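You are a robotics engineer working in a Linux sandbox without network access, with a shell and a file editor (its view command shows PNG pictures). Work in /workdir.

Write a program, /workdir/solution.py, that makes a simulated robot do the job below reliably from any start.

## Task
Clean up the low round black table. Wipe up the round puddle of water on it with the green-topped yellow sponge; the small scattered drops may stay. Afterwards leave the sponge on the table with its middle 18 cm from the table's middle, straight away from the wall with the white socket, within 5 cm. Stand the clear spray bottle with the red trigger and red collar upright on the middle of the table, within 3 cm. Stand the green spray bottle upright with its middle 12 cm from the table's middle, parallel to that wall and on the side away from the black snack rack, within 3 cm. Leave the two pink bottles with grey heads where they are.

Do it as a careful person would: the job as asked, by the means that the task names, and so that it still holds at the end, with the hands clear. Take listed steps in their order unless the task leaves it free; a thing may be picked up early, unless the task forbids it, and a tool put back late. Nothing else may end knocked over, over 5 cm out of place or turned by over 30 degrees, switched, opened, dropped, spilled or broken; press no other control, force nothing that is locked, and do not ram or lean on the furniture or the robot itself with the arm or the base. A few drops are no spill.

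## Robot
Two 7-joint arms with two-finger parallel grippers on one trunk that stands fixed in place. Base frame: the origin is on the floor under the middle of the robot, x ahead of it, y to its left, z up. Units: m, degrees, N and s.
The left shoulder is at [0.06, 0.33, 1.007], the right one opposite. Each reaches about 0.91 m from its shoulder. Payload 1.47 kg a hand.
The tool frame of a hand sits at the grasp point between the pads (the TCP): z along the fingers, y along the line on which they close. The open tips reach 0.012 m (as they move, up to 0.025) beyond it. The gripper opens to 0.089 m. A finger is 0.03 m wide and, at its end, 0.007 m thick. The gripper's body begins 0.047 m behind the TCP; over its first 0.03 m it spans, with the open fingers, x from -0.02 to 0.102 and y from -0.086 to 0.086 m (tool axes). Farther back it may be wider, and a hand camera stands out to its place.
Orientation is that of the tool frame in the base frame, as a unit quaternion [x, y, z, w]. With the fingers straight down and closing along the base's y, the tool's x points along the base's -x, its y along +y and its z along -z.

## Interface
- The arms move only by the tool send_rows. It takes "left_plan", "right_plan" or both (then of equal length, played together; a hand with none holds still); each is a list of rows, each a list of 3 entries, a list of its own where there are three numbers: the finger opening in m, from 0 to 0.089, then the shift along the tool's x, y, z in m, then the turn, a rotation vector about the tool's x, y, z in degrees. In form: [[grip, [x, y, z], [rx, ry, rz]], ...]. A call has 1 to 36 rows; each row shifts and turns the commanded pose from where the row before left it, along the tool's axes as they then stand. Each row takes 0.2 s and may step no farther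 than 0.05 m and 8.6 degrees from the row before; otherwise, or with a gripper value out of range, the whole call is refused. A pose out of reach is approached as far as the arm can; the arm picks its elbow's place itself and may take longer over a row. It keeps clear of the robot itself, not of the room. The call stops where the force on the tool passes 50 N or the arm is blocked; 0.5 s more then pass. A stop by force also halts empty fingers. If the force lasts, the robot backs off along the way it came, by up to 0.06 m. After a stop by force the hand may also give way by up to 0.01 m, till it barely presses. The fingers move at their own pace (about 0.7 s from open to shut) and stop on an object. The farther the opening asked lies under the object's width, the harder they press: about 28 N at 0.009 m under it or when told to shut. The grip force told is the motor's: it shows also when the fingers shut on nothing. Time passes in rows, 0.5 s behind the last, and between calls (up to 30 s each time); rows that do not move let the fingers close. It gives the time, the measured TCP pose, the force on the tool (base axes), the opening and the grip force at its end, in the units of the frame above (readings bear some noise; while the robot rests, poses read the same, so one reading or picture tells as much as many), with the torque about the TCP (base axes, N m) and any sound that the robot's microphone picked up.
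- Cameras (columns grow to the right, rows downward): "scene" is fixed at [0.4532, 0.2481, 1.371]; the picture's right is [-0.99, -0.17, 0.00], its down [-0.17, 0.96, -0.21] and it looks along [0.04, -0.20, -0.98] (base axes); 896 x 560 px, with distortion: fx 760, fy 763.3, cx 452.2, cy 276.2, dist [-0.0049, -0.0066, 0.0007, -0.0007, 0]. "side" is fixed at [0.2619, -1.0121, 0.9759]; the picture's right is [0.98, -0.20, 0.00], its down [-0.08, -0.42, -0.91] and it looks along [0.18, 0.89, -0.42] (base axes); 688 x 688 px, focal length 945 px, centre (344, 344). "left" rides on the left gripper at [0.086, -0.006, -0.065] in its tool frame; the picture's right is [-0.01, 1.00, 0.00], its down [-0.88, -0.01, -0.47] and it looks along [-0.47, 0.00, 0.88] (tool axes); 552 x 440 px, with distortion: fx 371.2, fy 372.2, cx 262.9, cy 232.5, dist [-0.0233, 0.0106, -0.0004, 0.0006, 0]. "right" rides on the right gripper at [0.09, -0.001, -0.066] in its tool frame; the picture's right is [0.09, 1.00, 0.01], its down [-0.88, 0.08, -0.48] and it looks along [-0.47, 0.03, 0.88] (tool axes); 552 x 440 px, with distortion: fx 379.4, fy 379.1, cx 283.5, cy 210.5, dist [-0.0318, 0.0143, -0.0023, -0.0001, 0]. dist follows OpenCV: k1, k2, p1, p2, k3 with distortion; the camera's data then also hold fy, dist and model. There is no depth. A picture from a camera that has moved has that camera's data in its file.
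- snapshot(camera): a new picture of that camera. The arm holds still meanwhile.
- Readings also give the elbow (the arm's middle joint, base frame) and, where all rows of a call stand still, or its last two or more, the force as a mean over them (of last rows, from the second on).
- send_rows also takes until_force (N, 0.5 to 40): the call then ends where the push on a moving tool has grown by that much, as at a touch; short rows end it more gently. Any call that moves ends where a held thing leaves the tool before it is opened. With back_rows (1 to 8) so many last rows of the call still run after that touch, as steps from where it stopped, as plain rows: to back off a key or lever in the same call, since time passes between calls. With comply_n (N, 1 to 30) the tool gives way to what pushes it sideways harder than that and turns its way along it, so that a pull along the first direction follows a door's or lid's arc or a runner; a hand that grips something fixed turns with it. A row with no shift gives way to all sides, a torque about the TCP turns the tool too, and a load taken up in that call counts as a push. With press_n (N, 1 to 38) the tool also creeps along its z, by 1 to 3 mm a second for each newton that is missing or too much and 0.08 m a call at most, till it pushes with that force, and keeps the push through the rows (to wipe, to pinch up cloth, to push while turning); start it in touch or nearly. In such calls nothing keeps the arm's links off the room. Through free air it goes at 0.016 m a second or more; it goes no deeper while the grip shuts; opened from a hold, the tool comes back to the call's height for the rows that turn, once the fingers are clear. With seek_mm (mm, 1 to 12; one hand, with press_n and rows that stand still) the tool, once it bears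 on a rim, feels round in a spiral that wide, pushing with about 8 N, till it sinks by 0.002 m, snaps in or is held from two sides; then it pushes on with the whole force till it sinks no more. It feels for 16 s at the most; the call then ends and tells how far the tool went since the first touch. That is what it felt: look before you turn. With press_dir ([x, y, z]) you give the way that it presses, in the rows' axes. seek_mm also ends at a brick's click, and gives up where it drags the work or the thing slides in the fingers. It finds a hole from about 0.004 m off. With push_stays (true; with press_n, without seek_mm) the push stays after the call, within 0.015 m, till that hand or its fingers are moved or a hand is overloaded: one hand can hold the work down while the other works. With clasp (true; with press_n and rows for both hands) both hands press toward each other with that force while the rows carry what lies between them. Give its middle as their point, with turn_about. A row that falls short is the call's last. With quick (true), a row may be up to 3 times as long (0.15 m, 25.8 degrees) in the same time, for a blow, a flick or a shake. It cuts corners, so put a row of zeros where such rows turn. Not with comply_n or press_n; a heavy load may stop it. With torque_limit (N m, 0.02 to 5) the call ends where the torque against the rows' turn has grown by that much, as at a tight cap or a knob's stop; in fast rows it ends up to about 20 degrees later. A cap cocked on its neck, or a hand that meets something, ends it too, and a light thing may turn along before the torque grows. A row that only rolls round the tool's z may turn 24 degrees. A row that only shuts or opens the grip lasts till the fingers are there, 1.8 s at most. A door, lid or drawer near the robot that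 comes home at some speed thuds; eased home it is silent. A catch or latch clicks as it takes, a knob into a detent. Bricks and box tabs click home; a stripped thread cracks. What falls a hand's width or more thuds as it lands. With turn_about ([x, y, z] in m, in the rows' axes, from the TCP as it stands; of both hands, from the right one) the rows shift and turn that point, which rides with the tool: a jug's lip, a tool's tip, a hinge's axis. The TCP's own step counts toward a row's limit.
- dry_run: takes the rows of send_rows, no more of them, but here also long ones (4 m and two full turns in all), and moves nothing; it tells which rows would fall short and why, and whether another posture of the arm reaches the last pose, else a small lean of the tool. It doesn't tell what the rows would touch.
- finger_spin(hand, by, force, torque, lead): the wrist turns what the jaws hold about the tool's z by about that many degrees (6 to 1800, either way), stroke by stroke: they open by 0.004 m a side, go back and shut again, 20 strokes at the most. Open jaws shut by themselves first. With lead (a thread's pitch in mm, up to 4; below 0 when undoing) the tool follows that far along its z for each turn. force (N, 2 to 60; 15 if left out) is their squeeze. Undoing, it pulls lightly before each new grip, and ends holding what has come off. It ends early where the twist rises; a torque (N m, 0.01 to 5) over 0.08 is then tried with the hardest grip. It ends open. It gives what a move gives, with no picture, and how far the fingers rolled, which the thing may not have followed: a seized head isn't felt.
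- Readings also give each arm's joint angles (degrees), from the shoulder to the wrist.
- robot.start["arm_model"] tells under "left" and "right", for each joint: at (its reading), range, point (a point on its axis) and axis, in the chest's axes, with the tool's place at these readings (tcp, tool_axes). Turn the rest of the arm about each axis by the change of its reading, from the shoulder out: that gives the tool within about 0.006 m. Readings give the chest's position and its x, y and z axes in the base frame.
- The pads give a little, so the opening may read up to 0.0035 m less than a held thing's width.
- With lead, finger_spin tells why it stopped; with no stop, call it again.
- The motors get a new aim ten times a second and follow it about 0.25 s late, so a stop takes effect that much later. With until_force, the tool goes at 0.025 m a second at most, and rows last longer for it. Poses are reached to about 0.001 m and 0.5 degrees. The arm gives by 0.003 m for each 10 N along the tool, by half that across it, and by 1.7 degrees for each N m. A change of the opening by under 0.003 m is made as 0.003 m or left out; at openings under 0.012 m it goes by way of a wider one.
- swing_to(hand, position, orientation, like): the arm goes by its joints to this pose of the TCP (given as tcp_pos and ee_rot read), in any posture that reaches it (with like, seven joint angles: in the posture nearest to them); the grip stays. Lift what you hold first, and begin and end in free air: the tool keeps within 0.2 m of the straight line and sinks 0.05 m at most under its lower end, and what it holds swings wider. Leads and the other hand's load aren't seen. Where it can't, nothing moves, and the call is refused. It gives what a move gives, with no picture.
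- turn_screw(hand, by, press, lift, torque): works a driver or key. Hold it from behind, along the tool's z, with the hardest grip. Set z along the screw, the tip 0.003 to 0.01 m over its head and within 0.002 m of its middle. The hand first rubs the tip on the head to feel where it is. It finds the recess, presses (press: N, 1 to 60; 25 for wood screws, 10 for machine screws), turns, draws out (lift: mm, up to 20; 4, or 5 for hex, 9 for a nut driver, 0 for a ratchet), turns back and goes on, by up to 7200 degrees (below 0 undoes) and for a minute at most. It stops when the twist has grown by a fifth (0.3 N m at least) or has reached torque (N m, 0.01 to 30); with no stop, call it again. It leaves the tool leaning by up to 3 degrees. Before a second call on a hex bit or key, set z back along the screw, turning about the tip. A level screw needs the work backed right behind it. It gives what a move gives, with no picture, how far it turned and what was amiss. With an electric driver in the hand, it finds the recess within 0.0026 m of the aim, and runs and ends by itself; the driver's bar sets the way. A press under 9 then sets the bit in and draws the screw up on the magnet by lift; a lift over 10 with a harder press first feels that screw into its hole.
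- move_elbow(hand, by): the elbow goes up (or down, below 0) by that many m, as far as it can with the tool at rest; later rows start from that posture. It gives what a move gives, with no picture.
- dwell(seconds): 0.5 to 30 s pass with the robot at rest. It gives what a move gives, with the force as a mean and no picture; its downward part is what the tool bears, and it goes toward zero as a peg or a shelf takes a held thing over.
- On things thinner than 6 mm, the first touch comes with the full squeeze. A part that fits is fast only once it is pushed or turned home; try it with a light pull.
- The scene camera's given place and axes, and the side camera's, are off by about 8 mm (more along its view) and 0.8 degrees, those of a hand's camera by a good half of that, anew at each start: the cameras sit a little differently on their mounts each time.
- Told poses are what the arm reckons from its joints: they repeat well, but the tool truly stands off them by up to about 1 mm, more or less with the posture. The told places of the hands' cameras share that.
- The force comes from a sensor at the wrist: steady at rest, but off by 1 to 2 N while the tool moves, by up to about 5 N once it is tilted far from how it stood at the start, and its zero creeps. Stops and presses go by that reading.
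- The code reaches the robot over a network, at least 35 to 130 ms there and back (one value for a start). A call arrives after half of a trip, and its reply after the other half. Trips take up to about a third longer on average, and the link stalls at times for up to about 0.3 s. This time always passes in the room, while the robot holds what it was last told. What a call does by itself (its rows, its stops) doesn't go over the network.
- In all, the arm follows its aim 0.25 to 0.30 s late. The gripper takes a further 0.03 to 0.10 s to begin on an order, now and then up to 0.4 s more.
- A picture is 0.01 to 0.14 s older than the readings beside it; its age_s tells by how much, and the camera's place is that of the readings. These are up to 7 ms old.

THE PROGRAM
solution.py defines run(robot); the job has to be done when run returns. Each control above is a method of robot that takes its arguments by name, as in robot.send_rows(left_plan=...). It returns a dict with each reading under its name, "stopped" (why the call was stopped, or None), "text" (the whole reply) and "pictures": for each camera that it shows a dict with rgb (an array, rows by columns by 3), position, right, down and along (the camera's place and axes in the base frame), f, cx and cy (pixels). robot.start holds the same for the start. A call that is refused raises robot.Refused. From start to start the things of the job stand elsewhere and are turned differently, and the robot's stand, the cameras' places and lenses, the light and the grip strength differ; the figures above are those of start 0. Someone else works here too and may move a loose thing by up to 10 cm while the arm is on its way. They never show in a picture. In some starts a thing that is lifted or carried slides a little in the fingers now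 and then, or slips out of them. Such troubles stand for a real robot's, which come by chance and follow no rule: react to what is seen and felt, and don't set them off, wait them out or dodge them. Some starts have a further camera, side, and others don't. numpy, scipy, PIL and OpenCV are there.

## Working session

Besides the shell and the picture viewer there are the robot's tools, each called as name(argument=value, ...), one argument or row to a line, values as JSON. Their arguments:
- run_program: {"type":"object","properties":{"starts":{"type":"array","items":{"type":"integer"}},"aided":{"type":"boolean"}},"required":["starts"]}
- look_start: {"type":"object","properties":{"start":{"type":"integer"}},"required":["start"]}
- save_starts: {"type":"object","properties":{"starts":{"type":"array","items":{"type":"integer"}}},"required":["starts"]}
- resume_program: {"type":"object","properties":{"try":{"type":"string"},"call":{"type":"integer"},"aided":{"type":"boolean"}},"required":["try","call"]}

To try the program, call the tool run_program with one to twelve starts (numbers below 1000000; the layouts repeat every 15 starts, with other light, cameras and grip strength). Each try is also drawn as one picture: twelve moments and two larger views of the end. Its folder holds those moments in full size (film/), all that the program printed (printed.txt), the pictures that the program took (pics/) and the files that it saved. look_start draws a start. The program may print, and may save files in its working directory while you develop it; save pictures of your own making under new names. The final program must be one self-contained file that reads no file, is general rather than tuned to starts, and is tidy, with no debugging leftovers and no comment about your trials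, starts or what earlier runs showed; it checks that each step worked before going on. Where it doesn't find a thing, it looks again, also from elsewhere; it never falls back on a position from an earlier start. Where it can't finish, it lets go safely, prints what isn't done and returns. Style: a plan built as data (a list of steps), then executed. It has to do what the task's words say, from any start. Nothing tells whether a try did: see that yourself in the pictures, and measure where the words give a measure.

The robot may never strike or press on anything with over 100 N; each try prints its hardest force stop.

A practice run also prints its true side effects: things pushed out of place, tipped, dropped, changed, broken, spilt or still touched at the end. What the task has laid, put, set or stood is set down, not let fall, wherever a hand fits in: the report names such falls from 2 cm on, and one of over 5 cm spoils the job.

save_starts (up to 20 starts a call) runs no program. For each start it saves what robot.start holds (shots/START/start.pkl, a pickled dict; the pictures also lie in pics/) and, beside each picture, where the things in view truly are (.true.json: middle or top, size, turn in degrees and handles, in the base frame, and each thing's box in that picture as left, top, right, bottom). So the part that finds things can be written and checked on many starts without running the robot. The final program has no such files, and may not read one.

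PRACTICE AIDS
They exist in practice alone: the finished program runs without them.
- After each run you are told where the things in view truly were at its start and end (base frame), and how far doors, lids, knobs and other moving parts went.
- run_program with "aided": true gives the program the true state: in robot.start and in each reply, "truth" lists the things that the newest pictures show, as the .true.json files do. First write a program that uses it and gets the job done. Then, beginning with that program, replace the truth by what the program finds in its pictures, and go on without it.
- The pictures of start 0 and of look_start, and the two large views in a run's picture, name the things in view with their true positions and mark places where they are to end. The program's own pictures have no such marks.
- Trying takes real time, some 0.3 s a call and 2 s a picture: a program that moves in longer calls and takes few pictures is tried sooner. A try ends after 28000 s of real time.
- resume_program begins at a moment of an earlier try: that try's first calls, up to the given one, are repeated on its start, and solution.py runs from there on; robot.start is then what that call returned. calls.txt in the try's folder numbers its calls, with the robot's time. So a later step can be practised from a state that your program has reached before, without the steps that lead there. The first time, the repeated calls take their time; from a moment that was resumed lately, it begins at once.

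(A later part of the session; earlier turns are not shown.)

View /workdir/dev/a.png

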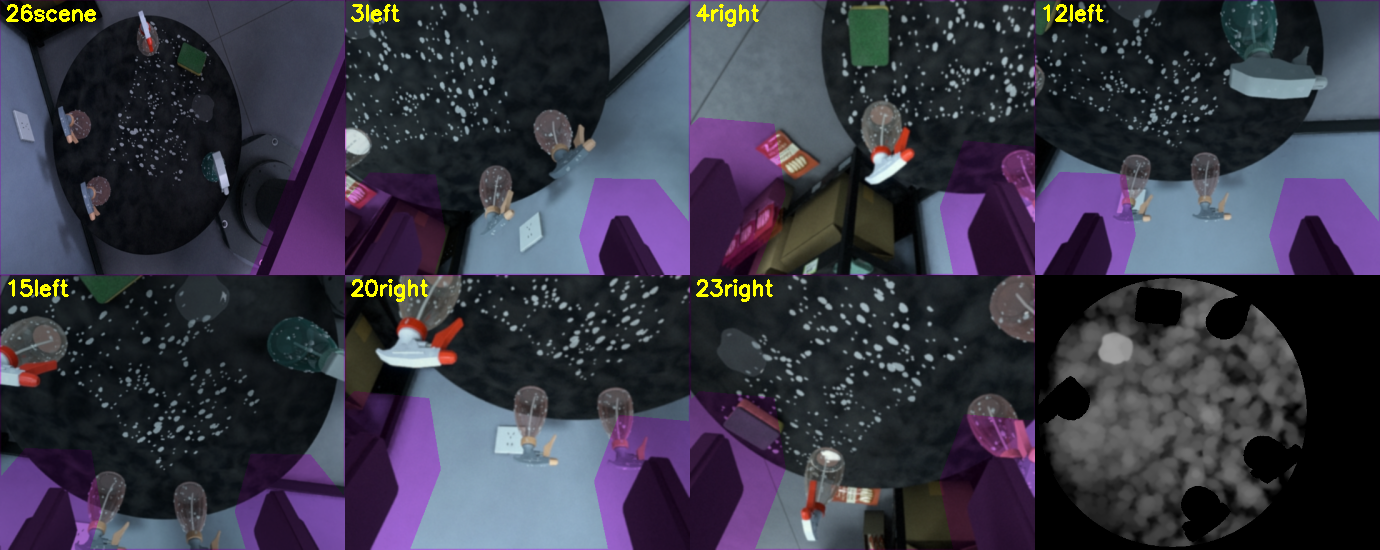

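```bash
cd /workdir/dev && wc -l *.py && cat a_see.py
```

```text
   647 a_see.py
   151 b_body.py
     8 build.py
   595 c_job.py
    20 common.py
    12 geo.py
  1395 lib.py
   134 p1.py
    34 replay.py
    24 t1.py
    37 t2.py
    40 t3.py
     6 t4.py
     9 t5.py
     8 t6.py
    35 z_debug.py
  3155 total
"""Clean up the low round table: wipe up the puddle, then put the sponge and two bottles in place.

The program surveys the room, builds the plan as a list of steps and carries it out. It checks
every step by camera and repeats what does not hold. Lengths are in m, angles in degrees.
"""
from dataclasses import dataclass, replace
from itertools import product
from operator import itemgetter

import cv2
import numpy as np
from scipy.optimize import least_squares
from scipy.spatial import ConvexHull, cKDTree
from scipy.spatial.transform import Rotation

HANDS = ("left", "right")
UP = np.array([0.0, 0.0, 1.0])
TABLE_RADIUS = 0.35  # nominal; the rim is measured
SCORE = COST = itemgetter(0)  # sort key of rated options


class Setback(Exception):
    """An action did not go as intended."""


# ------------------------------------------------------------------------------------ geometry

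def heading(degrees):
    angle = np.radians(degrees)
    return np.stack([np.cos(angle), np.sin(angle), np.zeros_like(angle)], -1)


def bearing(vector):
    return np.degrees(np.arctan2(vector[1], vector[0]))


def wrap(degrees, period=360):
    return (degrees + period / 2) % period - period / 2


def apart(a, b):
    """Level distance between points."""
    return np.linalg.norm(np.asarray(a)[..., :2] - np.asarray(b)[..., :2], axis=-1)


def turned(yaw, pitch=0.0):
    """Rotation matrix for a turn about the vertical, then about the turned y axis."""
    (cz, cy), (sz, sy) = np.cos(np.radians([yaw, pitch])), np.sin(np.radians([yaw, pitch]))
    return np.array([[cz * cy, -sz, cz * sy], [sz * cy, cz, sz * sy], [-sy, 0.0, cy]])


def level_grid(middle, half, step):
    ticks = np.arange(-round(half / step), round(half / step) + 1) * step
    x, y = np.meshgrid(ticks, ticks)
    return np.stack([x, y, np.zeros_like(x)], -1) + middle


def block(xs, ys, zs):
    return np.array(list(product(xs, ys, zs)), float)


def lathe(*rings, sides=20):
    """Corners of a round solid, given as (height, radius) rings."""
    return np.vstack([r * heading(np.arange(sides) * 360 / sides) + z * UP for z, r in rings])


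def slab(half_width, *outline):
    """Corners of a flat-sided solid, given as its (x, z) outline."""
    return np.array([(x, y, z) for x, z in outline for y in (-half_width, half_width)])


def surface_points(corners, spacing=0.01):
    """Points spread over the surface of a convex solid."""
    shares = np.array([(a, b, 12 - a - b) for a in range(13) for b in range(13 - a)]) / 12
    points = (shares @ corners[ConvexHull(corners).simplices]).reshape(-1, 3)
    return points[np.unique(np.round(points / spacing), axis=0, return_index=True)[1]]


# ------------------------------------------------------------------------- what things look like

PLAIN, PALE, PALE_BEYOND, BLUSH, PEACH, RED, YELLOW, GREEN, TEAL, HIDDEN = COLOURS = range(10)


def agreement_table():
    """What a pixel counts for a model, by the colour expected (row) and seen (column)."""
    table = np.full((len(COLOURS), len(COLOURS)), -0.4)
    table[:, PLAIN] = -1
    np.fill_diagonal(table, 1)
    table[PALE, PALE_BEYOND] = 0.2
    table[[BLUSH, TEAL], PALE] = -0.1
    table[RED, RED] = table[PEACH, PEACH] = 2
    table[PLAIN] = table[:, HIDDEN] = 0
    return table


AGREEMENT = agreement_table()


class Kind:
    """A kind of thing: coloured convex parts about its foot, and how it is held from above.

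    The first part is the body, by whose colour it is sought; `marks` have to be seen as well.
    """

    def __init__(self, name, parts, marks=(), period=360, count=1,
                 grip_height=0.0, grip_width=0.0, squeeze=0.0, opening=0.0,
                 leans=(0, 10, -10, 20, -20, 30, -30), shifts=(0,)):
        self.name, self.marks, self.period, self.count = name, marks, period, count
        self.grip_height, self.grip_width = grip_height, grip_width
        self.squeeze, self.opening, self.leans, self.shifts = squeeze, opening, leans, shifts
        self.colours = [colour for colour, _ in parts]
        self.corners = np.vstack([corners for _, corners in parts])
        self.splits = np.cumsum([len(corners) for _, corners in parts])[:-1]
        self.surface = np.vstack([surface_points(corners) for _, corners in parts])
        self.nearest = cKDTree(self.surface)
        self.rising = np.argsort([corners[:, 2].max() for _, corners in parts])


def slim_sprayer(trim):
    """Parts of the slim-headed spray bottle; x points to the nozzle."""
    return [
        (BLUSH, lathe((0, .033), (.012, .038), (.04, .039), (.07, .034), (.1, .025), (.122, .016))),
        (trim, lathe((.126, .017), (.142, .017))),
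        (PALE, lathe((.142, .014), (.167, .009))),
        (trim, slab(.005, (.035, .168), (.047, .168), (.063, .112), (.059, .111), (.036, .145))),
        (trim, slab(.007, (.048, .169), (.048, .183), (.066, .181), (.066, .171))),
        (PALE, slab(.008, (-.03, .17), (-.029, .176), (-.015, .184), (.005, .187), (.03, .188),
                    (.048, .184), (.048, .168))),
    ]


SPONGE = Kind("sponge", [
    (GREEN, block((-.045, .045), (-.03, .03), (.024, .032))),
    (YELLOW, block((-.045, .045), (-.03, .03), (.002, .024))),
], period=180, grip_height=0.032, grip_width=0.06, squeeze=0.048, opening=0.085,
    leans=(0, 15, -15), shifts=(0, 0.02, -0.02))
CLEAR_BOTTLE = Kind("clear spray bottle", slim_sprayer(RED), marks=(RED,),
                    grip_height=0.181, grip_width=0.019, opening=0.07)
GREEN_BOTTLE = Kind("green spray bottle", [
    (TEAL, lathe((0, .037), (.01, .041), (.04, .039), (.07, .034), (.1, .026), (.14, .016))),
    (PALE, slab(.005, (.037, .17), (.051, .17), (.067, .115), (.063, .114), (.038, .148))),
    (PALE, slab(.007, (.053, .176), (.053, .19), (.07, .188), (.07, .178))),
    (PALE, slab(.0128, (-.038, .174), (-.034, .184), (-.016, .196), (.02, .199), (.05, .194),
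                (.053, .17), (.016, .156), (-.015, .156))),
], grip_height=0.184, grip_width=0.025, opening=0.075)
PINK_BOTTLE = Kind("pink bottle", slim_sprayer(PEACH), marks=(PEACH,), count=2)
KINDS = (SPONGE, CLEAR_BOTTLE, GREEN_BOTTLE, PINK_BOTTLE)


@dataclass(frozen=True, eq=False)
class Thing:
    kind: Kind
    foot: np.ndarray
    yaw: float = 0.0
    scale: float = 1.0
    pitch: float = 0.0

    def placed(self, points):
        return self.foot + self.scale * points @ turned(self.yaw, self.pitch).T

    def nudged(self, by):
        """The thing shifted along, across and up, then turned, scaled and pitched."""
        return Thing(self.kind, self.foot + turned(self.yaw) @ by[:3],
                     self.yaw + by[3], self.scale + by[4], self.pitch + by[5])


@dataclass(frozen=True, eq=False)
class Table:
    middle: np.ndarray
    radius: float = TABLE_RADIUS


@dataclass(frozen=True, eq=False)
class Wall:
    foot: np.ndarray  # its point on the floor nearest to the table's middle
    facing: float  # the bearing from the table to the wall

    def gap(self, points):
        return (self.foot - points) @ heading(self.facing)


# -------------------------------------------------------------------------------------- pictures

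class View:
    """A picture with its camera. `free` marks the pixels that the robot does not cover."""

    def __init__(self, name, picture):
        self.name = name
        self.rgb = cv2.GaussianBlur(np.asarray(picture["rgb"], np.float32), (0, 0), 0.8)
        self.grey = self.rgb.mean(2)
        self.tone = np.log(self.grey + 8)
        self.free = np.ones(self.grey.shape, np.uint8)
        self.colours = self.edges = None
        self.focal = np.array([picture["f"], picture.get("fy", picture["f"])])
        self.centre = np.array([picture["cx"], picture["cy"]])
        self.dist = np.asarray(picture.get("dist", np.zeros(5)), float)
        self.place = self.told_place = np.asarray(picture["position"], float)
        self.axes = self.told_axes = Rotation.from_matrix(
            [picture[axis] for axis in ("right", "down", "along")]).as_matrix()

    def remount(self, error):
        """Correct the told camera pose by a shift and a rotation vector in its own axes."""
        self.place = self.told_place + error[:3] @ self.told_axes
        self.axes = Rotation.from_rotvec(error[3:]).as_matrix() @ self.told_axes

    def bend(self, xy):
        k1, k2, p1, p2, k3 = self.dist
        x, y = xy[..., 0], xy[..., 1]
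        r2 = np.minimum(x * x + y * y, 1.5)
        gain = 1 + r2 * (k1 + r2 * (k2 + r2 * k3))
        return np.stack([x * gain + 2 * p1 * x * y + p2 * (r2 + 2 * x * x),
                         y * gain + 2 * p2 * x * y + p1 * (r2 + 2 * y * y)], -1)

    def project(self, points):
        local = (points - self.place) @ self.axes.T
        xy = np.clip(local[..., :2] / np.maximum(local[..., 2:], 1e-4), -30, 30)
        return self.bend(xy) * self.focal + self.centre

    def on_level(self, pixels, z):
        """Where the rays through these pixels meet the level plane at height z."""
        xy = bent = (pixels - self.centre) / self.focal
        for _ in range(3):
            xy = xy + bent - self.bend(xy)
        rays = xy @ self.axes[:2] + self.axes[2]
        return self.place + rays * (z - self.place[2]) / np.minimum(rays[..., 2:], -1e-6)

    def sample(self, points, *images):
        """Each image's values at a two-dimensional array of points in the room."""
        pixels = self.project(points).astype(np.float32)
        return [cv2.remap(image, pixels, None, cv2.INTER_LINEAR) for image in images]

    def uncovered(self, solids, margin=0):
        """The free pixels that none of these convex solids covers."""
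        free = self.free.copy()
        for corners in solids:
            ahead = corners[(corners - self.place) @ self.axes[2] > 0.02]
            if len(ahead) > 2:
                cv2.fillConvexPoly(free, cv2.convexHull(self.project(ahead).astype(np.int32)), 0)
        return cv2.erode(free, np.ones((2 * margin + 1,) * 2), borderValue=0)

    def name_colours(self, white, table):
        """Sort the pixels into the named colours, given what white looks like to the camera."""
        hue, saturation, value = cv2.split(
            cv2.cvtColor((self.rgb / white).astype(np.float32), cv2.COLOR_RGB2HSV))
        top = table.middle + lathe((0, table.radius), sides=90)
        beyond = self.uncovered([top]) > 0
        pale = (value > 0.55) & (saturation < 0.3)
        self.colours = np.where(pale, np.where(beyond, PALE_BEYOND, PALE), PLAIN).astype(np.uint8)
        for colour, low, high, least in ((BLUSH, -35, 45, 0.07), (PEACH, 14, 36, 0.28),
                                         (RED, -20, 18, 0.52), (YELLOW, 36, 85, 0.28),
                                         (GREEN, 85, 156, 0.22), (TEAL, 156, 200, 0.2)):
            self.colours[((hue - low) % 360 < high - low) & (saturation > least)
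                         & (saturation * value > 0.025 + 0.22 * least)] = colour
        self.colours[self.free == 0] = HIDDEN
        slope = np.hypot(*gradients(self.tone))
        self.edges = np.minimum(slope / 0.04, 1) * self.free


def gradients(image):
    return [cv2.Sobel(image, cv2.CV_32F, *order) / 8 for order in ((1, 0), (0, 1))]


def disc(diameter):
    return cv2.getStructuringElement(cv2.MORPH_ELLIPSE, (diameter, diameter))


def dark_disc_votes(tone, free, radius, slack, full):
    """For each pixel, how well the picture brightens outward on a ring about it (-1 to 1)."""
    gx, gy = gradients(tone)
    weight = cv2.erode(free, np.ones((5, 5))) / np.maximum(np.hypot(gx, gy), full)
    size = int(radius + 2 * slack + 1)
    y, x = np.mgrid[-size:size + 1, -size:size + 1]
    r = np.hypot(x, y) + 1e-6
    ring = np.exp(-0.5 * ((r - radius) / slack) ** 2)
    ring /= ring.sum() * r
    return sum(cv2.filter2D(g * weight, -1, ring * d, borderType=cv2.BORDER_CONSTANT)
               for g, d in ((gx, x), (gy, y)))


def solids_of(things):
    return [part for thing in things
            for part in np.split(thing.placed(thing.kind.corners), thing.kind.splits)]


# ------------------------------------------------------------------------- the table and the room

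def find_table(views):
    """The dark round top, to about 2 cm, or None."""
    best, table, step = 0.2, None, 0.008
    for z in np.arange(0.18, 0.46, 0.015):
        grid = level_grid([0.55, 0, z], 0.95, step)
        votes = sum(dark_disc_votes(*v.sample(grid, v.tone, v.free), TABLE_RADIUS / step, 1.2, 0.12)
                    for v in views)
        if votes.max() > best:
            best, table = votes.max(), Table(grid.reshape(-1, 3)[votes.argmax()])
    return table


def measure_rim(views, table):
    """The table as a circle fitted to the rim of its top."""
    outward = heading(np.arange(0, 360, 2.0))
    for band in (0.04, 0.012):
        radii = table.radius + np.arange(-band, band, 0.001)
        spokes = table.middle + outward[:, None] * radii[:, None]
        rim = []
        for view in views:
            tone, free = view.sample(spokes, view.tone, view.uncovered([], 2))
            rise = tone[:, 6:] - tone[:, :-6]
            top_edge = outward @ (view.place - table.middle) < table.radius
            usable = free.all(1) & (rise.max(1) > 0.25) & top_edge
            rim.append(spokes[usable, rise.argmax(1)[usable] + 3])
        rim = np.vstack(rim)
        if len(rim) < 60:
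            raise Setback("too little of the table's rim is in view")
        x, y, radius = least_squares(lambda c: apart(rim, c) - c[2],
                                     [*table.middle[:2], table.radius],
                                     loss="cauchy", f_scale=band / 10).x
        table = Table(np.array([x, y, table.middle[2]]), radius)
    return table


def find_drops(view, table):
    """The pixel middles of the small bright drops on the table, and their colour."""
    size = int(0.025 * view.focal[0] / (view.place[2] - table.middle[2])) | 1
    ground = cv2.morphologyEx(view.grey, cv2.MORPH_OPEN, np.ones((size, size)))
    bright = (view.grey > 1.8 * ground + 22).astype(np.uint8)
    _, labels, stats, middles = cv2.connectedComponentsWithStats(bright)
    span, area = stats[:, 2:4].max(1), stats[:, 4]
    keep = ((apart(view.on_level(middles, table.middle[2]), table.middle) < table.radius - 0.02)
            & (area >= 5) & (span < size) & (area > 0.3 * span ** 2))
    keep[labels[view.uncovered([], 1) == 0]] = keep[0] = False
    if keep.sum() < 25:
        return middles[:0], None
    colours = view.rgb[keep[labels]]
    return middles[keep], colours[colours.sum(1) >= np.median(colours.sum(1))].mean(0)


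def common_shift(a, b):
    """The shift that lays most of the points b on points a, and how many those are."""
    gaps = (a[:, None] - b[None]).reshape(-1, 3)
    gaps = np.vstack([gaps[np.linalg.norm(gaps, axis=1) < 0.06], np.zeros(3)])
    votes = cKDTree(gaps).query_ball_point(gaps, 0.004, return_length=True)
    return gaps[votes.argmax()], votes.max()


def calibrate(views, table):
    """The table's height and each camera's mounting error, by making the drops coincide."""
    sighted = [(view, find_drops(view, table)[0]) for view in views]
    sighted = sorted((s for s in sighted if len(s[1])), key=lambda s: -len(s[1]))
    if len(sighted) < 4:
        raise Setback("too few pictures show the table's top")
    names = sorted({view.name for view, _ in sighted})
    spread = np.concatenate([np.repeat([0.0045, 0.008] if name in HANDS else [0.008, 0.014], 3)
                             for name in names])
    owner = np.repeat(np.arange(len(sighted)), [len(drops) for _, drops in sighted])

    def lay(x):
        for view, _ in sighted:
            view.remount(x[1:].reshape(-1, 6)[names.index(view.name)])
        return [view.on_level(drops, x[0]) for view, drops in sighted]

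    def overlay(z):
        x = np.r_[z, np.zeros(len(spread))]
        layers = lay(x)
        shifts, votes = zip(*(common_shift(layers[0], layer) for layer in layers))
        return sum(votes), x, np.vstack([layer + shift for layer, shift in zip(layers, shifts)])

    def misfit(x, a, b, near):
        spots = np.vstack(lay(x))
        gaps = (spots[a] - spots[b])[:, :2]
        gaps /= (1 + (gaps ** 2).sum(1, keepdims=True) / (near / 3) ** 2) ** 0.4
        return np.r_[gaps.ravel() * 1e4 / np.sqrt(len(a)), x[1:] / spread]

    heights = table.middle[2] + np.arange(-0.04, 0.041, 0.008)
    _, x, spots = max(map(overlay, heights), key=SCORE)
    for near in (0.005, 0.004, 0.003, 0.002):
        pairs = cKDTree(spots).query_pairs(near, output_type="ndarray")
        a, b = pairs[owner[pairs[:, 0]] != owner[pairs[:, 1]]].T
        if len(np.union1d(a, b)) < 0.4 * len(spots):
            raise Setback("the cameras' pictures of the table do not match")
        x = least_squares(misfit, x, x_scale=0.01, max_nfev=15, args=(a, b, near)).x
        spots = np.vstack(lay(x))
    return x[0], dict(zip(names, x[1:].reshape(-1, 6)))


def past_table(view, table, things=()):
    """The free pixels that show the room beside the table."""
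    top = table.middle + lathe((0, table.radius + 0.02), (-0.03, table.radius + 0.02), sides=60)
    return view.uncovered([top, *PEDESTAL, *solids_of(things)], 3)


def black_level(view, table):
    """The tone of the black table in this view, or None where it is not seen."""
    tone, free = view.sample(level_grid(table.middle, 0.68 * table.radius, 0.01), view.tone, view.free)
    return np.median(tone[free > 0]) if free.sum() > 100 else None


def find_walls(views, table):
    """Walls near the table, the clearest first, by their skirting: an unbroken black band."""
    facings = np.arange(0, 360, 1.0)
    distances = table.radius + np.arange(-0.03, 0.3, 0.005)
    below = table.middle * [1, 1, 0]
    lines = (below + 0.035 * UP + heading(facings)[:, None, None] * distances[:, None, None]
             + heading(facings + 90)[:, None, None] * np.arange(-1, 1, 0.025)[:, None])
    score = np.zeros(lines.shape[:2])
    for view in views:
        black = black_level(view, table)
        if black is None:
            continue
        room = past_table(view, table) > 0
        width = int(0.1 * view.focal[0] / view.place[2]) | 1
        around = cv2.morphologyEx(view.tone, cv2.MORPH_CLOSE, np.ones((width, width)))
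        band = (around - view.tone > 0.3) & (around > black + 0.55)
        light = (view.tone > black + 0.55) & (np.ptp(view.rgb, axis=2) < 0.4 * view.grey)
        votes = room * np.where(band, 1, np.where(light, -1, 0))
        length = view.sample(lines.reshape(len(facings), -1, 3), votes.astype(np.float32))[0]
        length = 0.025 * length.reshape(lines.shape[:3]).sum(2)
        score += cv2.blur(cv2.dilate(length, np.ones((3, 7))), (5, 3))
    walls = []
    while score.max() > 0.12 and len(walls) < 3:
        i, j = np.unravel_index(score.argmax(), score.shape)
        walls.append(Wall(below + heading(facings[i]) * distances[j], facings[i]))
        walls[-1].__dict__['score'] = score.max() #DEBUG
        score[abs(wrap(facings - facings[i])) < 45] = 0
    return walls


def shows_socket(views, table, wall, things):
    """Whether a small white plate is seen on this wall."""
    step = 0.004
    along, z = np.meshgrid(np.arange(-0.8, 0.8, step), np.arange(0.12, 0.6, step))
    face = wall.foot + along[..., None] * heading(wall.facing + 90) + z[..., None] * UP
    face += 0.015 * heading(wall.facing)
    votes = sum(dark_disc_votes(*v.sample(face, -v.tone, past_table(v, table, things)),
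                                0.048 / step, 2, 0.02) for v in views)
    wall.__dict__['socket'] = (votes.max(), along.flat[votes.argmax()], z.flat[votes.argmax()]) #DEBUG
    return votes.max() > 0.3


def beside_table(table, wall, side):
    """Floor points along the wall beside the table, to the left (1) or right (-1) facing it."""
    along, out = np.meshgrid(table.radius + np.arange(0.2, 0.65, 0.01), np.arange(0.04, 0.3, 0.01))
    return (wall.foot + side * along[..., None] * heading(wall.facing + 90)
            - out[..., None] * heading(wall.facing))


def find_rack_side(views, table, wall):
    """The side of the table on which the black rack hides the floor, or None if unclear."""
    dark, seen = {1: 0, -1: 0}, {1: 0, -1: 0}
    for view in views:
        black = black_level(view, table)
        if black is None:
            continue
        for side in seen:
            tone, free = view.sample(beside_table(table, wall, side), view.tone,
                                     past_table(view, table))
            dark[side] += np.count_nonzero(tone[free > 0] < black + 0.25)
            seen[side] += np.count_nonzero(free)
    share = {side: dark[side] / (seen[side] + 100) for side in seen}
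    wall.__dict__['rack'] = (share, seen) #DEBUG
    side = max(share, key=share.get)
    return side if share[side] > 0.25 + share[-side] else None


# ----------------------------------------------------------------------- the things on the table

STANDING = np.diag([0.006, 0.006, 0, 8, 0.02, 0])[[0, 1, 3, 4]]  # nudges to a standing thing


def compare(view, thing):
    """Draw the thing into the view: pixel counts by colour expected and seen, and edge support."""
    counts = np.zeros_like(AGREEMENT)
    corners = thing.placed(thing.kind.corners)
    pixels = view.project(corners)
    size = view.free.shape[::-1]
    (left, top), (right, bottom) = np.clip([pixels.min(0) - 2, pixels.max(0) + 3], 0, size).astype(int)
    if right - left < 3 or bottom - top < 3 or ((corners - view.place) @ view.axes[2]).min() < 0.02:
        return counts, 0.0
    drawn = np.zeros((bottom - top, right - left), np.uint8)
    parts = np.split(((pixels - (left, top)) * 16).astype(np.int32), thing.kind.splits)
    for i in thing.kind.rising:
        cv2.fillConvexPoly(drawn, cv2.convexHull(parts[i]), thing.kind.colours[i], shift=4)
    window = np.s_[top:bottom, left:right]
    counts += cv2.calcHist([drawn, view.colours[window]], [0, 1], None,
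                           counts.shape, [0, len(COLOURS)] * 2)
    counts[PLAIN] = counts[:, HIDDEN] = 0
    outline = cv2.morphologyEx(drawn, cv2.MORPH_GRADIENT, disc(3))
    return counts, cv2.mean(view.edges[window], outline)[0]


def footprint(view, thing):
    """About how many pixels the whole thing would cover in this view."""
    outline = cv2.convexHull(view.project(thing.placed(thing.kind.corners)).astype(np.float32))
    return max(cv2.contourArea(outline), 1.0)


def in_view(view, thing):
    return compare(view, thing)[0].sum() / footprint(view, thing)


def fit(views, thing, nudges=STANDING, sizes=(1, 0.5, 0.25, 0.12)):
    """Nudge the thing till it agrees best with the views; gives the score and the thing."""
    upright = replace(thing, yaw=0.0)
    weights = [1 / footprint(view, upright) for view in views]

    def score(candidate):
        compared = [compare(view, candidate) for view in views]
        return (sum((counts * AGREEMENT).sum() * weight + 0.3 * edges
                    for (counts, edges), weight in zip(compared, weights))
                - 15 * (candidate.scale - 1) ** 2)

    best = score(thing)
    for size in sizes:
        for _ in range(12):
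            before = best
            for nudge, sign in product(nudges, (size, -size)):
                candidate = thing.nudged(sign * nudge)
                value = score(candidate)
                if value > best:
                    best, thing = value, candidate
            if best == before:
                break
    return best, thing


def confirmed(views, thing):
    """Whether the views show the thing's colours where it is taken to be."""
    counts = sum((compare(view, thing)[0] / footprint(view, thing) for view in views),
                 np.zeros_like(AGREEMENT))
    thing.__dict__['conf'] = [round(counts.sum(),2)]+[round(counts[c, c] / (counts[c].sum()+1e-9),2) for c in (thing.kind.colours[0], *thing.kind.marks)] #DEBUG
    return counts.sum() > 0.4 and all(counts[colour, colour] > 0.4 * counts[colour].sum()
                                      for colour in (thing.kind.colours[0], *thing.kind.marks))


def find_things(views, table, kind, known=()):
    """The things of this kind that stand on the table.

    A known thing keeps its pose unless the views speak against it.
    """
    step = 0.004
    grid = level_grid(table.middle, table.radius, step)
    hits = seen = 0
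    for view in views:
        body = (view.colours == kind.colours[0]).astype(np.float32)
        hit, free = view.sample(grid + 0.03 * UP, body, view.free)
        hits, seen = hits + hit, seen + free
    share = cv2.GaussianBlur(hits / np.maximum(seen, 1), (0, 0), 0.02 / step)
    share[apart(grid, table.middle) > table.radius] = 0
    found = []
    for _ in range(5):
        if share.max() < 0.2:
            break
        guess = Thing(kind, grid.reshape(-1, 3)[share.argmax()])
        share[apart(grid, guess.foot) < 0.07] = 0
        near = [view for view in views if in_view(view, guess) > 0.15]
        tries = sorted((fit(near, replace(guess, yaw=yaw), STANDING[:2], (1,))
                        for yaw in range(0, kind.period, 20)), key=SCORE, reverse=True)
        score, thing = max((fit(near, start) for _, start in tries[:3]), key=SCORE)
        for old in known:
            if apart(old.foot, thing.foot) < 0.03 and fit(near, old, sizes=())[0] > score - 0.04:
                thing = old
        if confirmed(near, thing) and all(apart(thing.foot, t.foot) > 0.06 for _, t in found):
            found.append((score / len(near), thing))
    things = [thing for _, thing in sorted(found, key=SCORE, reverse=True)]
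    things += [old for old in known if all(in_view(view, old) < 0.55 for view in views)
               and all(apart(old.foot, thing.foot) > 0.06 for thing in things)]
    return things[:kind.count]


@dataclass(frozen=True, eq=False)
class Puddle:
    """The puddle, with maps over a grid of points about it."""
    grid: np.ndarray
    area: np.ndarray
    drops: np.ndarray
    contrast: float  # how much lighter than the table it looks

    def circle(self, wet):
        """Middle and radius of the smallest circle about these grid points."""
        (x, y), radius = cv2.minEnclosingCircle(self.grid[wet][:, :2].astype(np.float32) * 1000)
        return np.array([x / 1000, y / 1000, self.grid[0, 0, 2]]), radius / 1000


PUDDLE_STEP = 0.0015


def bare_top(views, table, things, grid):
    """For each view, the tone over the grid and where it shows the table's top itself."""
    on_top = apart(grid, table.middle) < table.radius - 0.008
    for view in views:
        tone, free = view.sample(grid, view.tone, view.uncovered(solids_of(things), 4))
        yield tone, (free > 0) & on_top


def lightness(views, table, things, grid, dry):
    """For each view, how much lighter the top is than a plane through its dry part; NaN if unseen."""
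    maps = []
    basis = np.dstack([grid[..., :2], np.ones(dry.shape)])
    for tone, seen in bare_top(views, table, things, grid):
        use = dry & seen
        if use.sum() < 0.3 * dry.sum():
            continue
        excess = tone - np.median(tone[use])
        for _ in range(3):
            plain = use & (abs(excess) < max(0.25, np.median(abs(excess[use]))))
            excess = tone - basis @ np.linalg.lstsq(basis[plain], tone[plain], rcond=None)[0]
        maps.append(np.where(seen, excess, np.nan))
    return np.ma.median(np.ma.masked_invalid(maps or [np.full(dry.shape, np.nan)]), axis=0)


def find_puddle(views, table, things):
    """The evenly lighter round patch on the top, or None."""
    grid = level_grid(table.middle, table.radius, PUDDLE_STEP)
    radii = np.arange(0.026, 0.07, 0.006)
    votes, sightings = np.zeros((len(radii), *grid.shape[:2])), 0
    for tone, seen in bare_top(views, table, things, grid):
        even = cv2.GaussianBlur(cv2.morphologyEx(tone, cv2.MORPH_OPEN, disc(13)), (0, 0), 1.5)
        votes += [dark_disc_votes(-even, seen.astype(np.uint8), r / PUDDLE_STEP, 2.5, 0.06)
                  for r in radii]
        sightings = sightings + seen
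    votes /= sightings + 0.5
    size, row, column = np.unravel_index(votes.argmax(), votes.shape)
    print('puddle votes', votes.max().round(2), votes[:, apart(grid, grid[row, column]) > 0.08].max().round(2), sightings[row, column]) #DEBUG
    if votes.max() < 0.2:
        return None
    middle, radius = grid[row, column], radii[size]
    grid = level_grid(middle, radius + 0.06, PUDDLE_STEP)
    out = apart(grid, middle) - radius
    excess = lightness(views, table, things, grid, out > 0.02).filled(0).astype(np.float32)
    even = cv2.morphologyEx(excess, cv2.MORPH_OPEN, disc(13))
    contrast = float(np.median(even[out < -0.01]))
    print('contrast', contrast) #DEBUG
    if contrast < 0.15:
        return None
    area = (out < -0.01) | ((even > contrast / 2) & (out < 0.02))
    drops = cv2.dilate((excess - even > 0.2).astype(np.uint8), disc(5)) > 0
    return Puddle(grid, area, drops, contrast)


def water_left(views, table, things, puddle):
    """Where on the puddle's grid water still shows, or None if too little of it is in view."""
    wiped = cv2.dilate(puddle.area.astype(np.uint8), disc(21)) > 0
    excess = lightness(views, table, things, puddle.grid, ~wiped & ~puddle.drops)
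    if np.ma.getmaskarray(excess)[puddle.area].mean() > 0.05:
        return None
    wet = (excess.filled(0) > 0.6 * puddle.contrast) & wiped & ~puddle.drops
    return cv2.morphologyEx(wet.astype(np.uint8), cv2.MORPH_OPEN, disc(3)) > 0
```

```bash
cd /workdir/dev && cat b_body.py && cat build.py z_debug.py common.py replay.py
```

```text
# ------------------------------------------------------------------------------------- the robot

PLATFORM = block((-0.2, 0.175), (-0.46, 0.46), (0.67, 0.75))
PEDESTAL = (lathe((0, 0.1), (0.7, 0.1)), lathe((0, 0.26), (0.1, 0.18)))


def hand_boxes(opening):
    """The hand as boxes (low and high corner) in the tool frame, the fingers first."""
    half = opening / 2
    return np.array([
        [(-0.016, half, -0.047), (0.016, half + 0.02, 0.022)],
        [(-0.016, -half - 0.02, -0.047), (0.016, -half, 0.022)],
        [(-0.02, -half - 0.042, -0.11), (0.02, half + 0.042, -0.04)],  # finger links
        [(-0.04, -0.055, -0.2), (0.04, 0.055, -0.06)],  # body
        [(-0.065, -0.025, -0.14), (0.09, 0.025, -0.07)],  # brackets
        [(0.07, -0.025, -0.095), (0.112, 0.025, -0.047)],  # camera
        [(-0.11, -0.11, -0.3), (0.11, 0.11, -0.198)],  # wrist
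    ])


BALL = np.vstack([lathe((-0.7, 0.7), (0, 1), (0.7, 0.7), sides=8), UP, -UP])
WRIST_HEIGHT, WRIST_OFFSET = 0.247, 0.076  # the wrist's place behind and beside the TCP
ARM_SPAN = 0.634  # from shoulder to wrist, stretched


def tool_axes(pose):
    """A pose is x, y, z, yaw, lean; at lean 0 the fingers point down, the camera toward yaw."""
    return turned(pose[3], -pose[4]) * [-1, 1, -1]


def raised(pose, by):
    return pose + [0, 0, by, 0, 0]


def at_height(pose, z):
    return raised(pose, z - pose[2])


def subdivide(path, step, turn):
    """The poses along a path, without its first, no more than a step and a turn apart."""
    poses = []
    for a, b in zip(path, path[1:]):
        count = max(np.linalg.norm(b[:3] - a[:3]) / step, np.linalg.norm(b[3:] - a[3:]) / turn)
        poses += list(np.linspace(a, b, int(count) + 2)[1:])
    return poses


class Arm:
    """One arm. Both arms share `readings`, the robot's latest reply."""

    def __init__(self, robot, hand, readings):
        self.robot, self.hand, self.readings = robot, hand, readings
        self.model = robot.start["arm_model"][hand]
        self.side = 1 if hand == "left" else -1
        self.shoulder = self.joint_points()[0]
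        self.opening = min(self.read("gripper_width"), 0.089)
        self.yaw = bearing(self.axes[:, 1]) - 90  # counts whole turns too
        self.parked = False

    def read(self, name):
        return self.readings[f"{self.hand}_{name}"]

    @property
    def axes(self):
        return Rotation.from_quat(self.read("ee_rot")).as_matrix()

    @property
    def pose(self):
        _, across, fingers = self.axes.T
        yaw = self.yaw + wrap(bearing(across) - 90 - self.yaw)
        return np.r_[self.read("tcp_pos"), yaw, bearing([-fingers[2], fingers @ heading(yaw)])]

    def joint_points(self):
        points, axes = np.array(self.model["point"]), np.array(self.model["axis"])
        for i, angle in enumerate(np.subtract(self.read("joint angles"), self.model["at"])):
            turn = Rotation.from_rotvec(axes[i] * angle, degrees=True)
            points[i:], axes[i:] = turn.apply(points[i:] - points[i]) + points[i], turn.apply(axes[i:])
        return points + self.readings["chest position"]

    def solids(self, camera):
        """Convex solids that cover this arm in a camera's picture."""
        tcp, boxes = self.pose[:3], hand_boxes(self.read("gripper_width"))[:-1]
        hand = [tcp + block(*(box + [[-0.005], [0.005]]).T) @ self.axes.T for box in boxes]
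        if camera == self.hand:
            return hand[:2]
        chain = [self.shoulder - 0.27 * UP, *self.joint_points()[1:5],
                 tcp - WRIST_HEIGHT * self.axes[:, 2]]
        return hand + [np.vstack([a + radius * BALL, b + radius * BALL])
                       for a, b, radius in zip(chain, chain[1:], (0.07, 0.09, 0.07, 0.085, 0.06))]

    def strain(self, pose):
        """A cost for a stretched, cramped or twisted arm; infinite out of reach."""
        fingers = tool_axes(pose)[:, 2]
        link = pose[:3] - WRIST_HEIGHT * fingers - self.shoulder
        along = link @ fingers
        span = np.hypot(along, np.linalg.norm(link - along * fingers) - WRIST_OFFSET)
        if span > ARM_SPAN:
            return np.inf
        swing = wrap(bearing(pose[:3] - self.shoulder) - bearing(self.read("tcp_pos") - self.shoulder))
        last_joint = self.read("joint angles")[6] + self.side * (pose[3] - self.yaw - swing)
        return (max(0, span - ARM_SPAN + 0.02) * 40 + max(0, 0.27 - np.hypot(*link[:2])) * 15
                + max(0, abs(last_joint) - 150) / 40)

    def rows(self, path, step, turn):
        """The rows that lead from the present pose along a path."""
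        place, axes, rows = self.pose[:3], self.axes, []
        for pose in subdivide([self.pose, *path], step, turn):
            spin = Rotation.from_matrix(axes.T @ tool_axes(pose)).as_rotvec(degrees=True)
            rows.append([self.opening, ((pose[:3] - place) @ axes).tolist(), spin.tolist()])
            place, axes = pose[:3], tool_axes(pose)
        return rows

    def rest(self, count):
        return [[self.opening, [0, 0, 0], [0, 0, 0]]] * count

    def send(self, rows, **options):
        """Play rows; gives why they were stopped, or None."""
        self.parked = False
        for first in range(0, len(rows), 36):
            plan = {f"{self.hand}_plan": rows[first:first + 36]}
            self.readings.update(self.robot.send_rows(**plan, **options))
            if self.readings["stopped"]:
                break
        self.yaw = self.pose[3]
        return self.readings["stopped"]

    def can_follow(self, path):
        try:
            reply = self.robot.dry_run(**{f"{self.hand}_plan": self.rows(path, 0.2, 60)})
        except self.robot.Refused:
            return False
        return "fall short" not in reply["text"]

    def go(self, path, step=0.04, turn=7.0, **options):
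        """Follow a path and come to rest; gives why the arm was stopped, or None."""
        rows = self.rows(path, step, turn) + self.rest(2)
        self.yaw = path[-1][3]
        return self.send(rows, **options)

    def move(self, path, step=0.04, turn=7.0, **options):
        """Follow a path to its end."""
        stopped = self.go(path, step, turn, **options)
        miss = self.pose - path[-1]
        if stopped or np.linalg.norm(miss[:3]) > 0.012 or np.linalg.norm(miss[3:]) > 5:
            raise Setback(f"the {self.hand} arm did not get there: {stopped or 'out of reach'}")

    def set_opening(self, opening):
        self.opening = float(min(opening, 0.089))
        self.send(self.rest(3))
import sys
mode=sys.argv[1]
s=''.join(open('/workdir/dev/'+f).read() for f in ('a_see.py','b_body.py','c_job.py'))
open('/workdir/dev/lib.py','w').write(s+'\nSURVEY_ONLY=False\n')
if mode=='final': s=''.join(l for l in s.splitlines(True) if '#DEBUG' not in l)
else: s+=f"\nSURVEY_ONLY={mode=='survey'}\n"+open('/workdir/dev/z_debug.py').read()
compile(s,'s','exec')
if mode!='lib': open('/workdir/solution.py','w').write(s)


# ---- development wrapper
import pickle as _pk, time as _time, traceback as _tb
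np.set_printoptions(suppress=True, linewidth=200, legacy='1.25')
_run = run
class _Proxy:
    def __init__(self, robot):
        self._r = robot; self.start = robot.start; self.Refused = robot.Refused; self.log = [('start', {}, robot.start)]
    def __getattr__(self, name):
        def call(**k):
            try: r = getattr(self._r, name)(**k)
            except self.Refused as e:
                print('REFUSED', name, e); self.log.append((name, k, {'refused': str(e)})); raise
            self.log.append((name, k, r))
            if name == 'send_rows':
                h = 'left' if 'left_plan' in k else 'right'
                extra = [l[:110] for l in r['text'].split('\n') if not l.startswith(('left', 'right', 'chest', 'clock'))]
                print(f"  #{len(self.log)-1} t{r['clock']} {h[0]} n{len(k[h+'_plan'])}", np.round(r[h+'_tcp_pos'], 3), 'F', r[h+'_force'], 'w', r[h+'_gripper_width'], r[h+'_grip_force'], 'j', np.round(r[h+'_joint angles']).astype(int), extra or '')
            elif name == 'dry_run' and 'fall short' in r['text']: print('  dry', r['text'][:150])
            return r
        return call
_out = open('trace.txt', 'w'); _print = print
def print(*a, **k):
    _print(*a, **k, file=_out, flush=True)
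    if str(a[0]).startswith(('Setback', 'NOT', 'Giving', 'Looking', 'Letting', 'REFUSED', 'Traceback')): _print(*a, **k)
def run(robot):
    p = _Proxy(robot); t = _time.process_time()
    try: _run(p)
    except Exception: print(_tb.format_exc())
    finally:
        P = PLACE
        print('END cpu', round(_time.process_time() - t), 'table', P.table and (P.table.middle.round(4), round(P.table.radius, 4)), 'wall', P.wall and P.wall.__dict__, 'side', P.rack_side)
        for x in P.things(): print('END', x.kind.name, x.foot.round(3), round(x.yaw), round(x.scale, 3))
        _pk.dump(p.log, open('log.pkl', 'wb'))
import pickle, json, glob, numpy as np, cv2
def load(n):
    s=pickle.load(open(f'/workdir/shots/{n}/start.pkl','rb'))
    T=[]
    for f in sorted(glob.glob(f'/workdir/shots/{n}/pics/*.true.json')):
        for t in json.load(open(f))['things']:
            key=(t['name'],tuple(t.get('centre',t.get('top',[]))))
            if key not in [(u['name'],tuple(u.get('centre',u.get('top',[])))) for u in T]: T.append(t)
    return s,T
def grid(ims,cols,w=None):
    h=max(i.shape[0] for i in ims); w=max(i.shape[1] for i in ims)
    rows=(len(ims)+cols-1)//cols
    o=np.zeros((rows*h,cols*w,3),np.uint8)
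    for k,i in enumerate(ims):
        if i.ndim==2: i=np.dstack([i]*3)
        o[k//cols*h:k//cols*h+i.shape[0],k%cols*w:k%cols*w+i.shape[1]]=i
    return o
def save(p,rgb): cv2.imwrite(p,np.ascontiguousarray(rgb[...,::-1]) if rgb.ndim==3 else rgb)
def label(im,t):
    im=np.ascontiguousarray(im).copy(); cv2.putText(im,str(t),(5,20),0,0.7,(255,255,0),2); return im
from common import *
import lib, sys, time, io, contextlib
from lib import *
np.set_printoptions(precision=4,suppress=True,linewidth=200,legacy='1.25')
class Fake:
    class Refused(Exception): pass
    def __init__(s,start): s.start=start
def getlog(run):
    return pickle.load(open(glob.glob(f'/workdir/runs/{int(run):03d}_*/log.pkl')[0],'rb'))
def startno(run): return int(glob.glob(f'/workdir/runs/{int(run):03d}_*')[0].split('start')[1])
def truth(run):
    T=load(startno(run)%15)[1]; D={x['name']:x for x in T if 'top' in x or x['name']!='round table'}; return D
def allviews(run,upto=None):
    log=getlog(run); P=Workplace(Fake(log[0][2])); V=[]
    for i,(name,k,r) in enumerate(log[:upto]):
        if name in('send_rows',) and 'refused' not in r: P.arms[0].readings.update(r)
        for c,p in r.get('pictures',{}).items():
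            if c!='side':
                v=P.view(c,p); v.i=i; v.readings=dict(P.arms[0].readings); v.truth=r.get('truth'); V.append(v)
    return P,V
def surveyed(run):
    P,V=allviews(run)
    P.table=find_table(V[:5]); sc=[i for i,v in enumerate(V) if v.name=='scene']
    S=[V[sc[2]]]+[v for v in V[:sc[2]] if v.name!='scene']
    z,P.mounts=calibrate(S,P.table)
    for v in V: v.remount(P.mounts[v.name])
    P.table=measure_rim(S,Table(np.r_[P.table.middle[:2],z]))
    for v in V: P.colour(v)
    P.update(S[:1])
    return P,V,S
def small(v,w=345,h=275,mask=False):
    im=v.rgb.astype(np.uint8)
    if mask: im[v.free==0]=im[v.free==0]*[1,.6,1]+[15,0,15]*(im[v.free==0]<200)
    return label(cv2.resize(im,(w,h),interpolation=cv2.INTER_AREA),f'{v.i}{v.name}')
```

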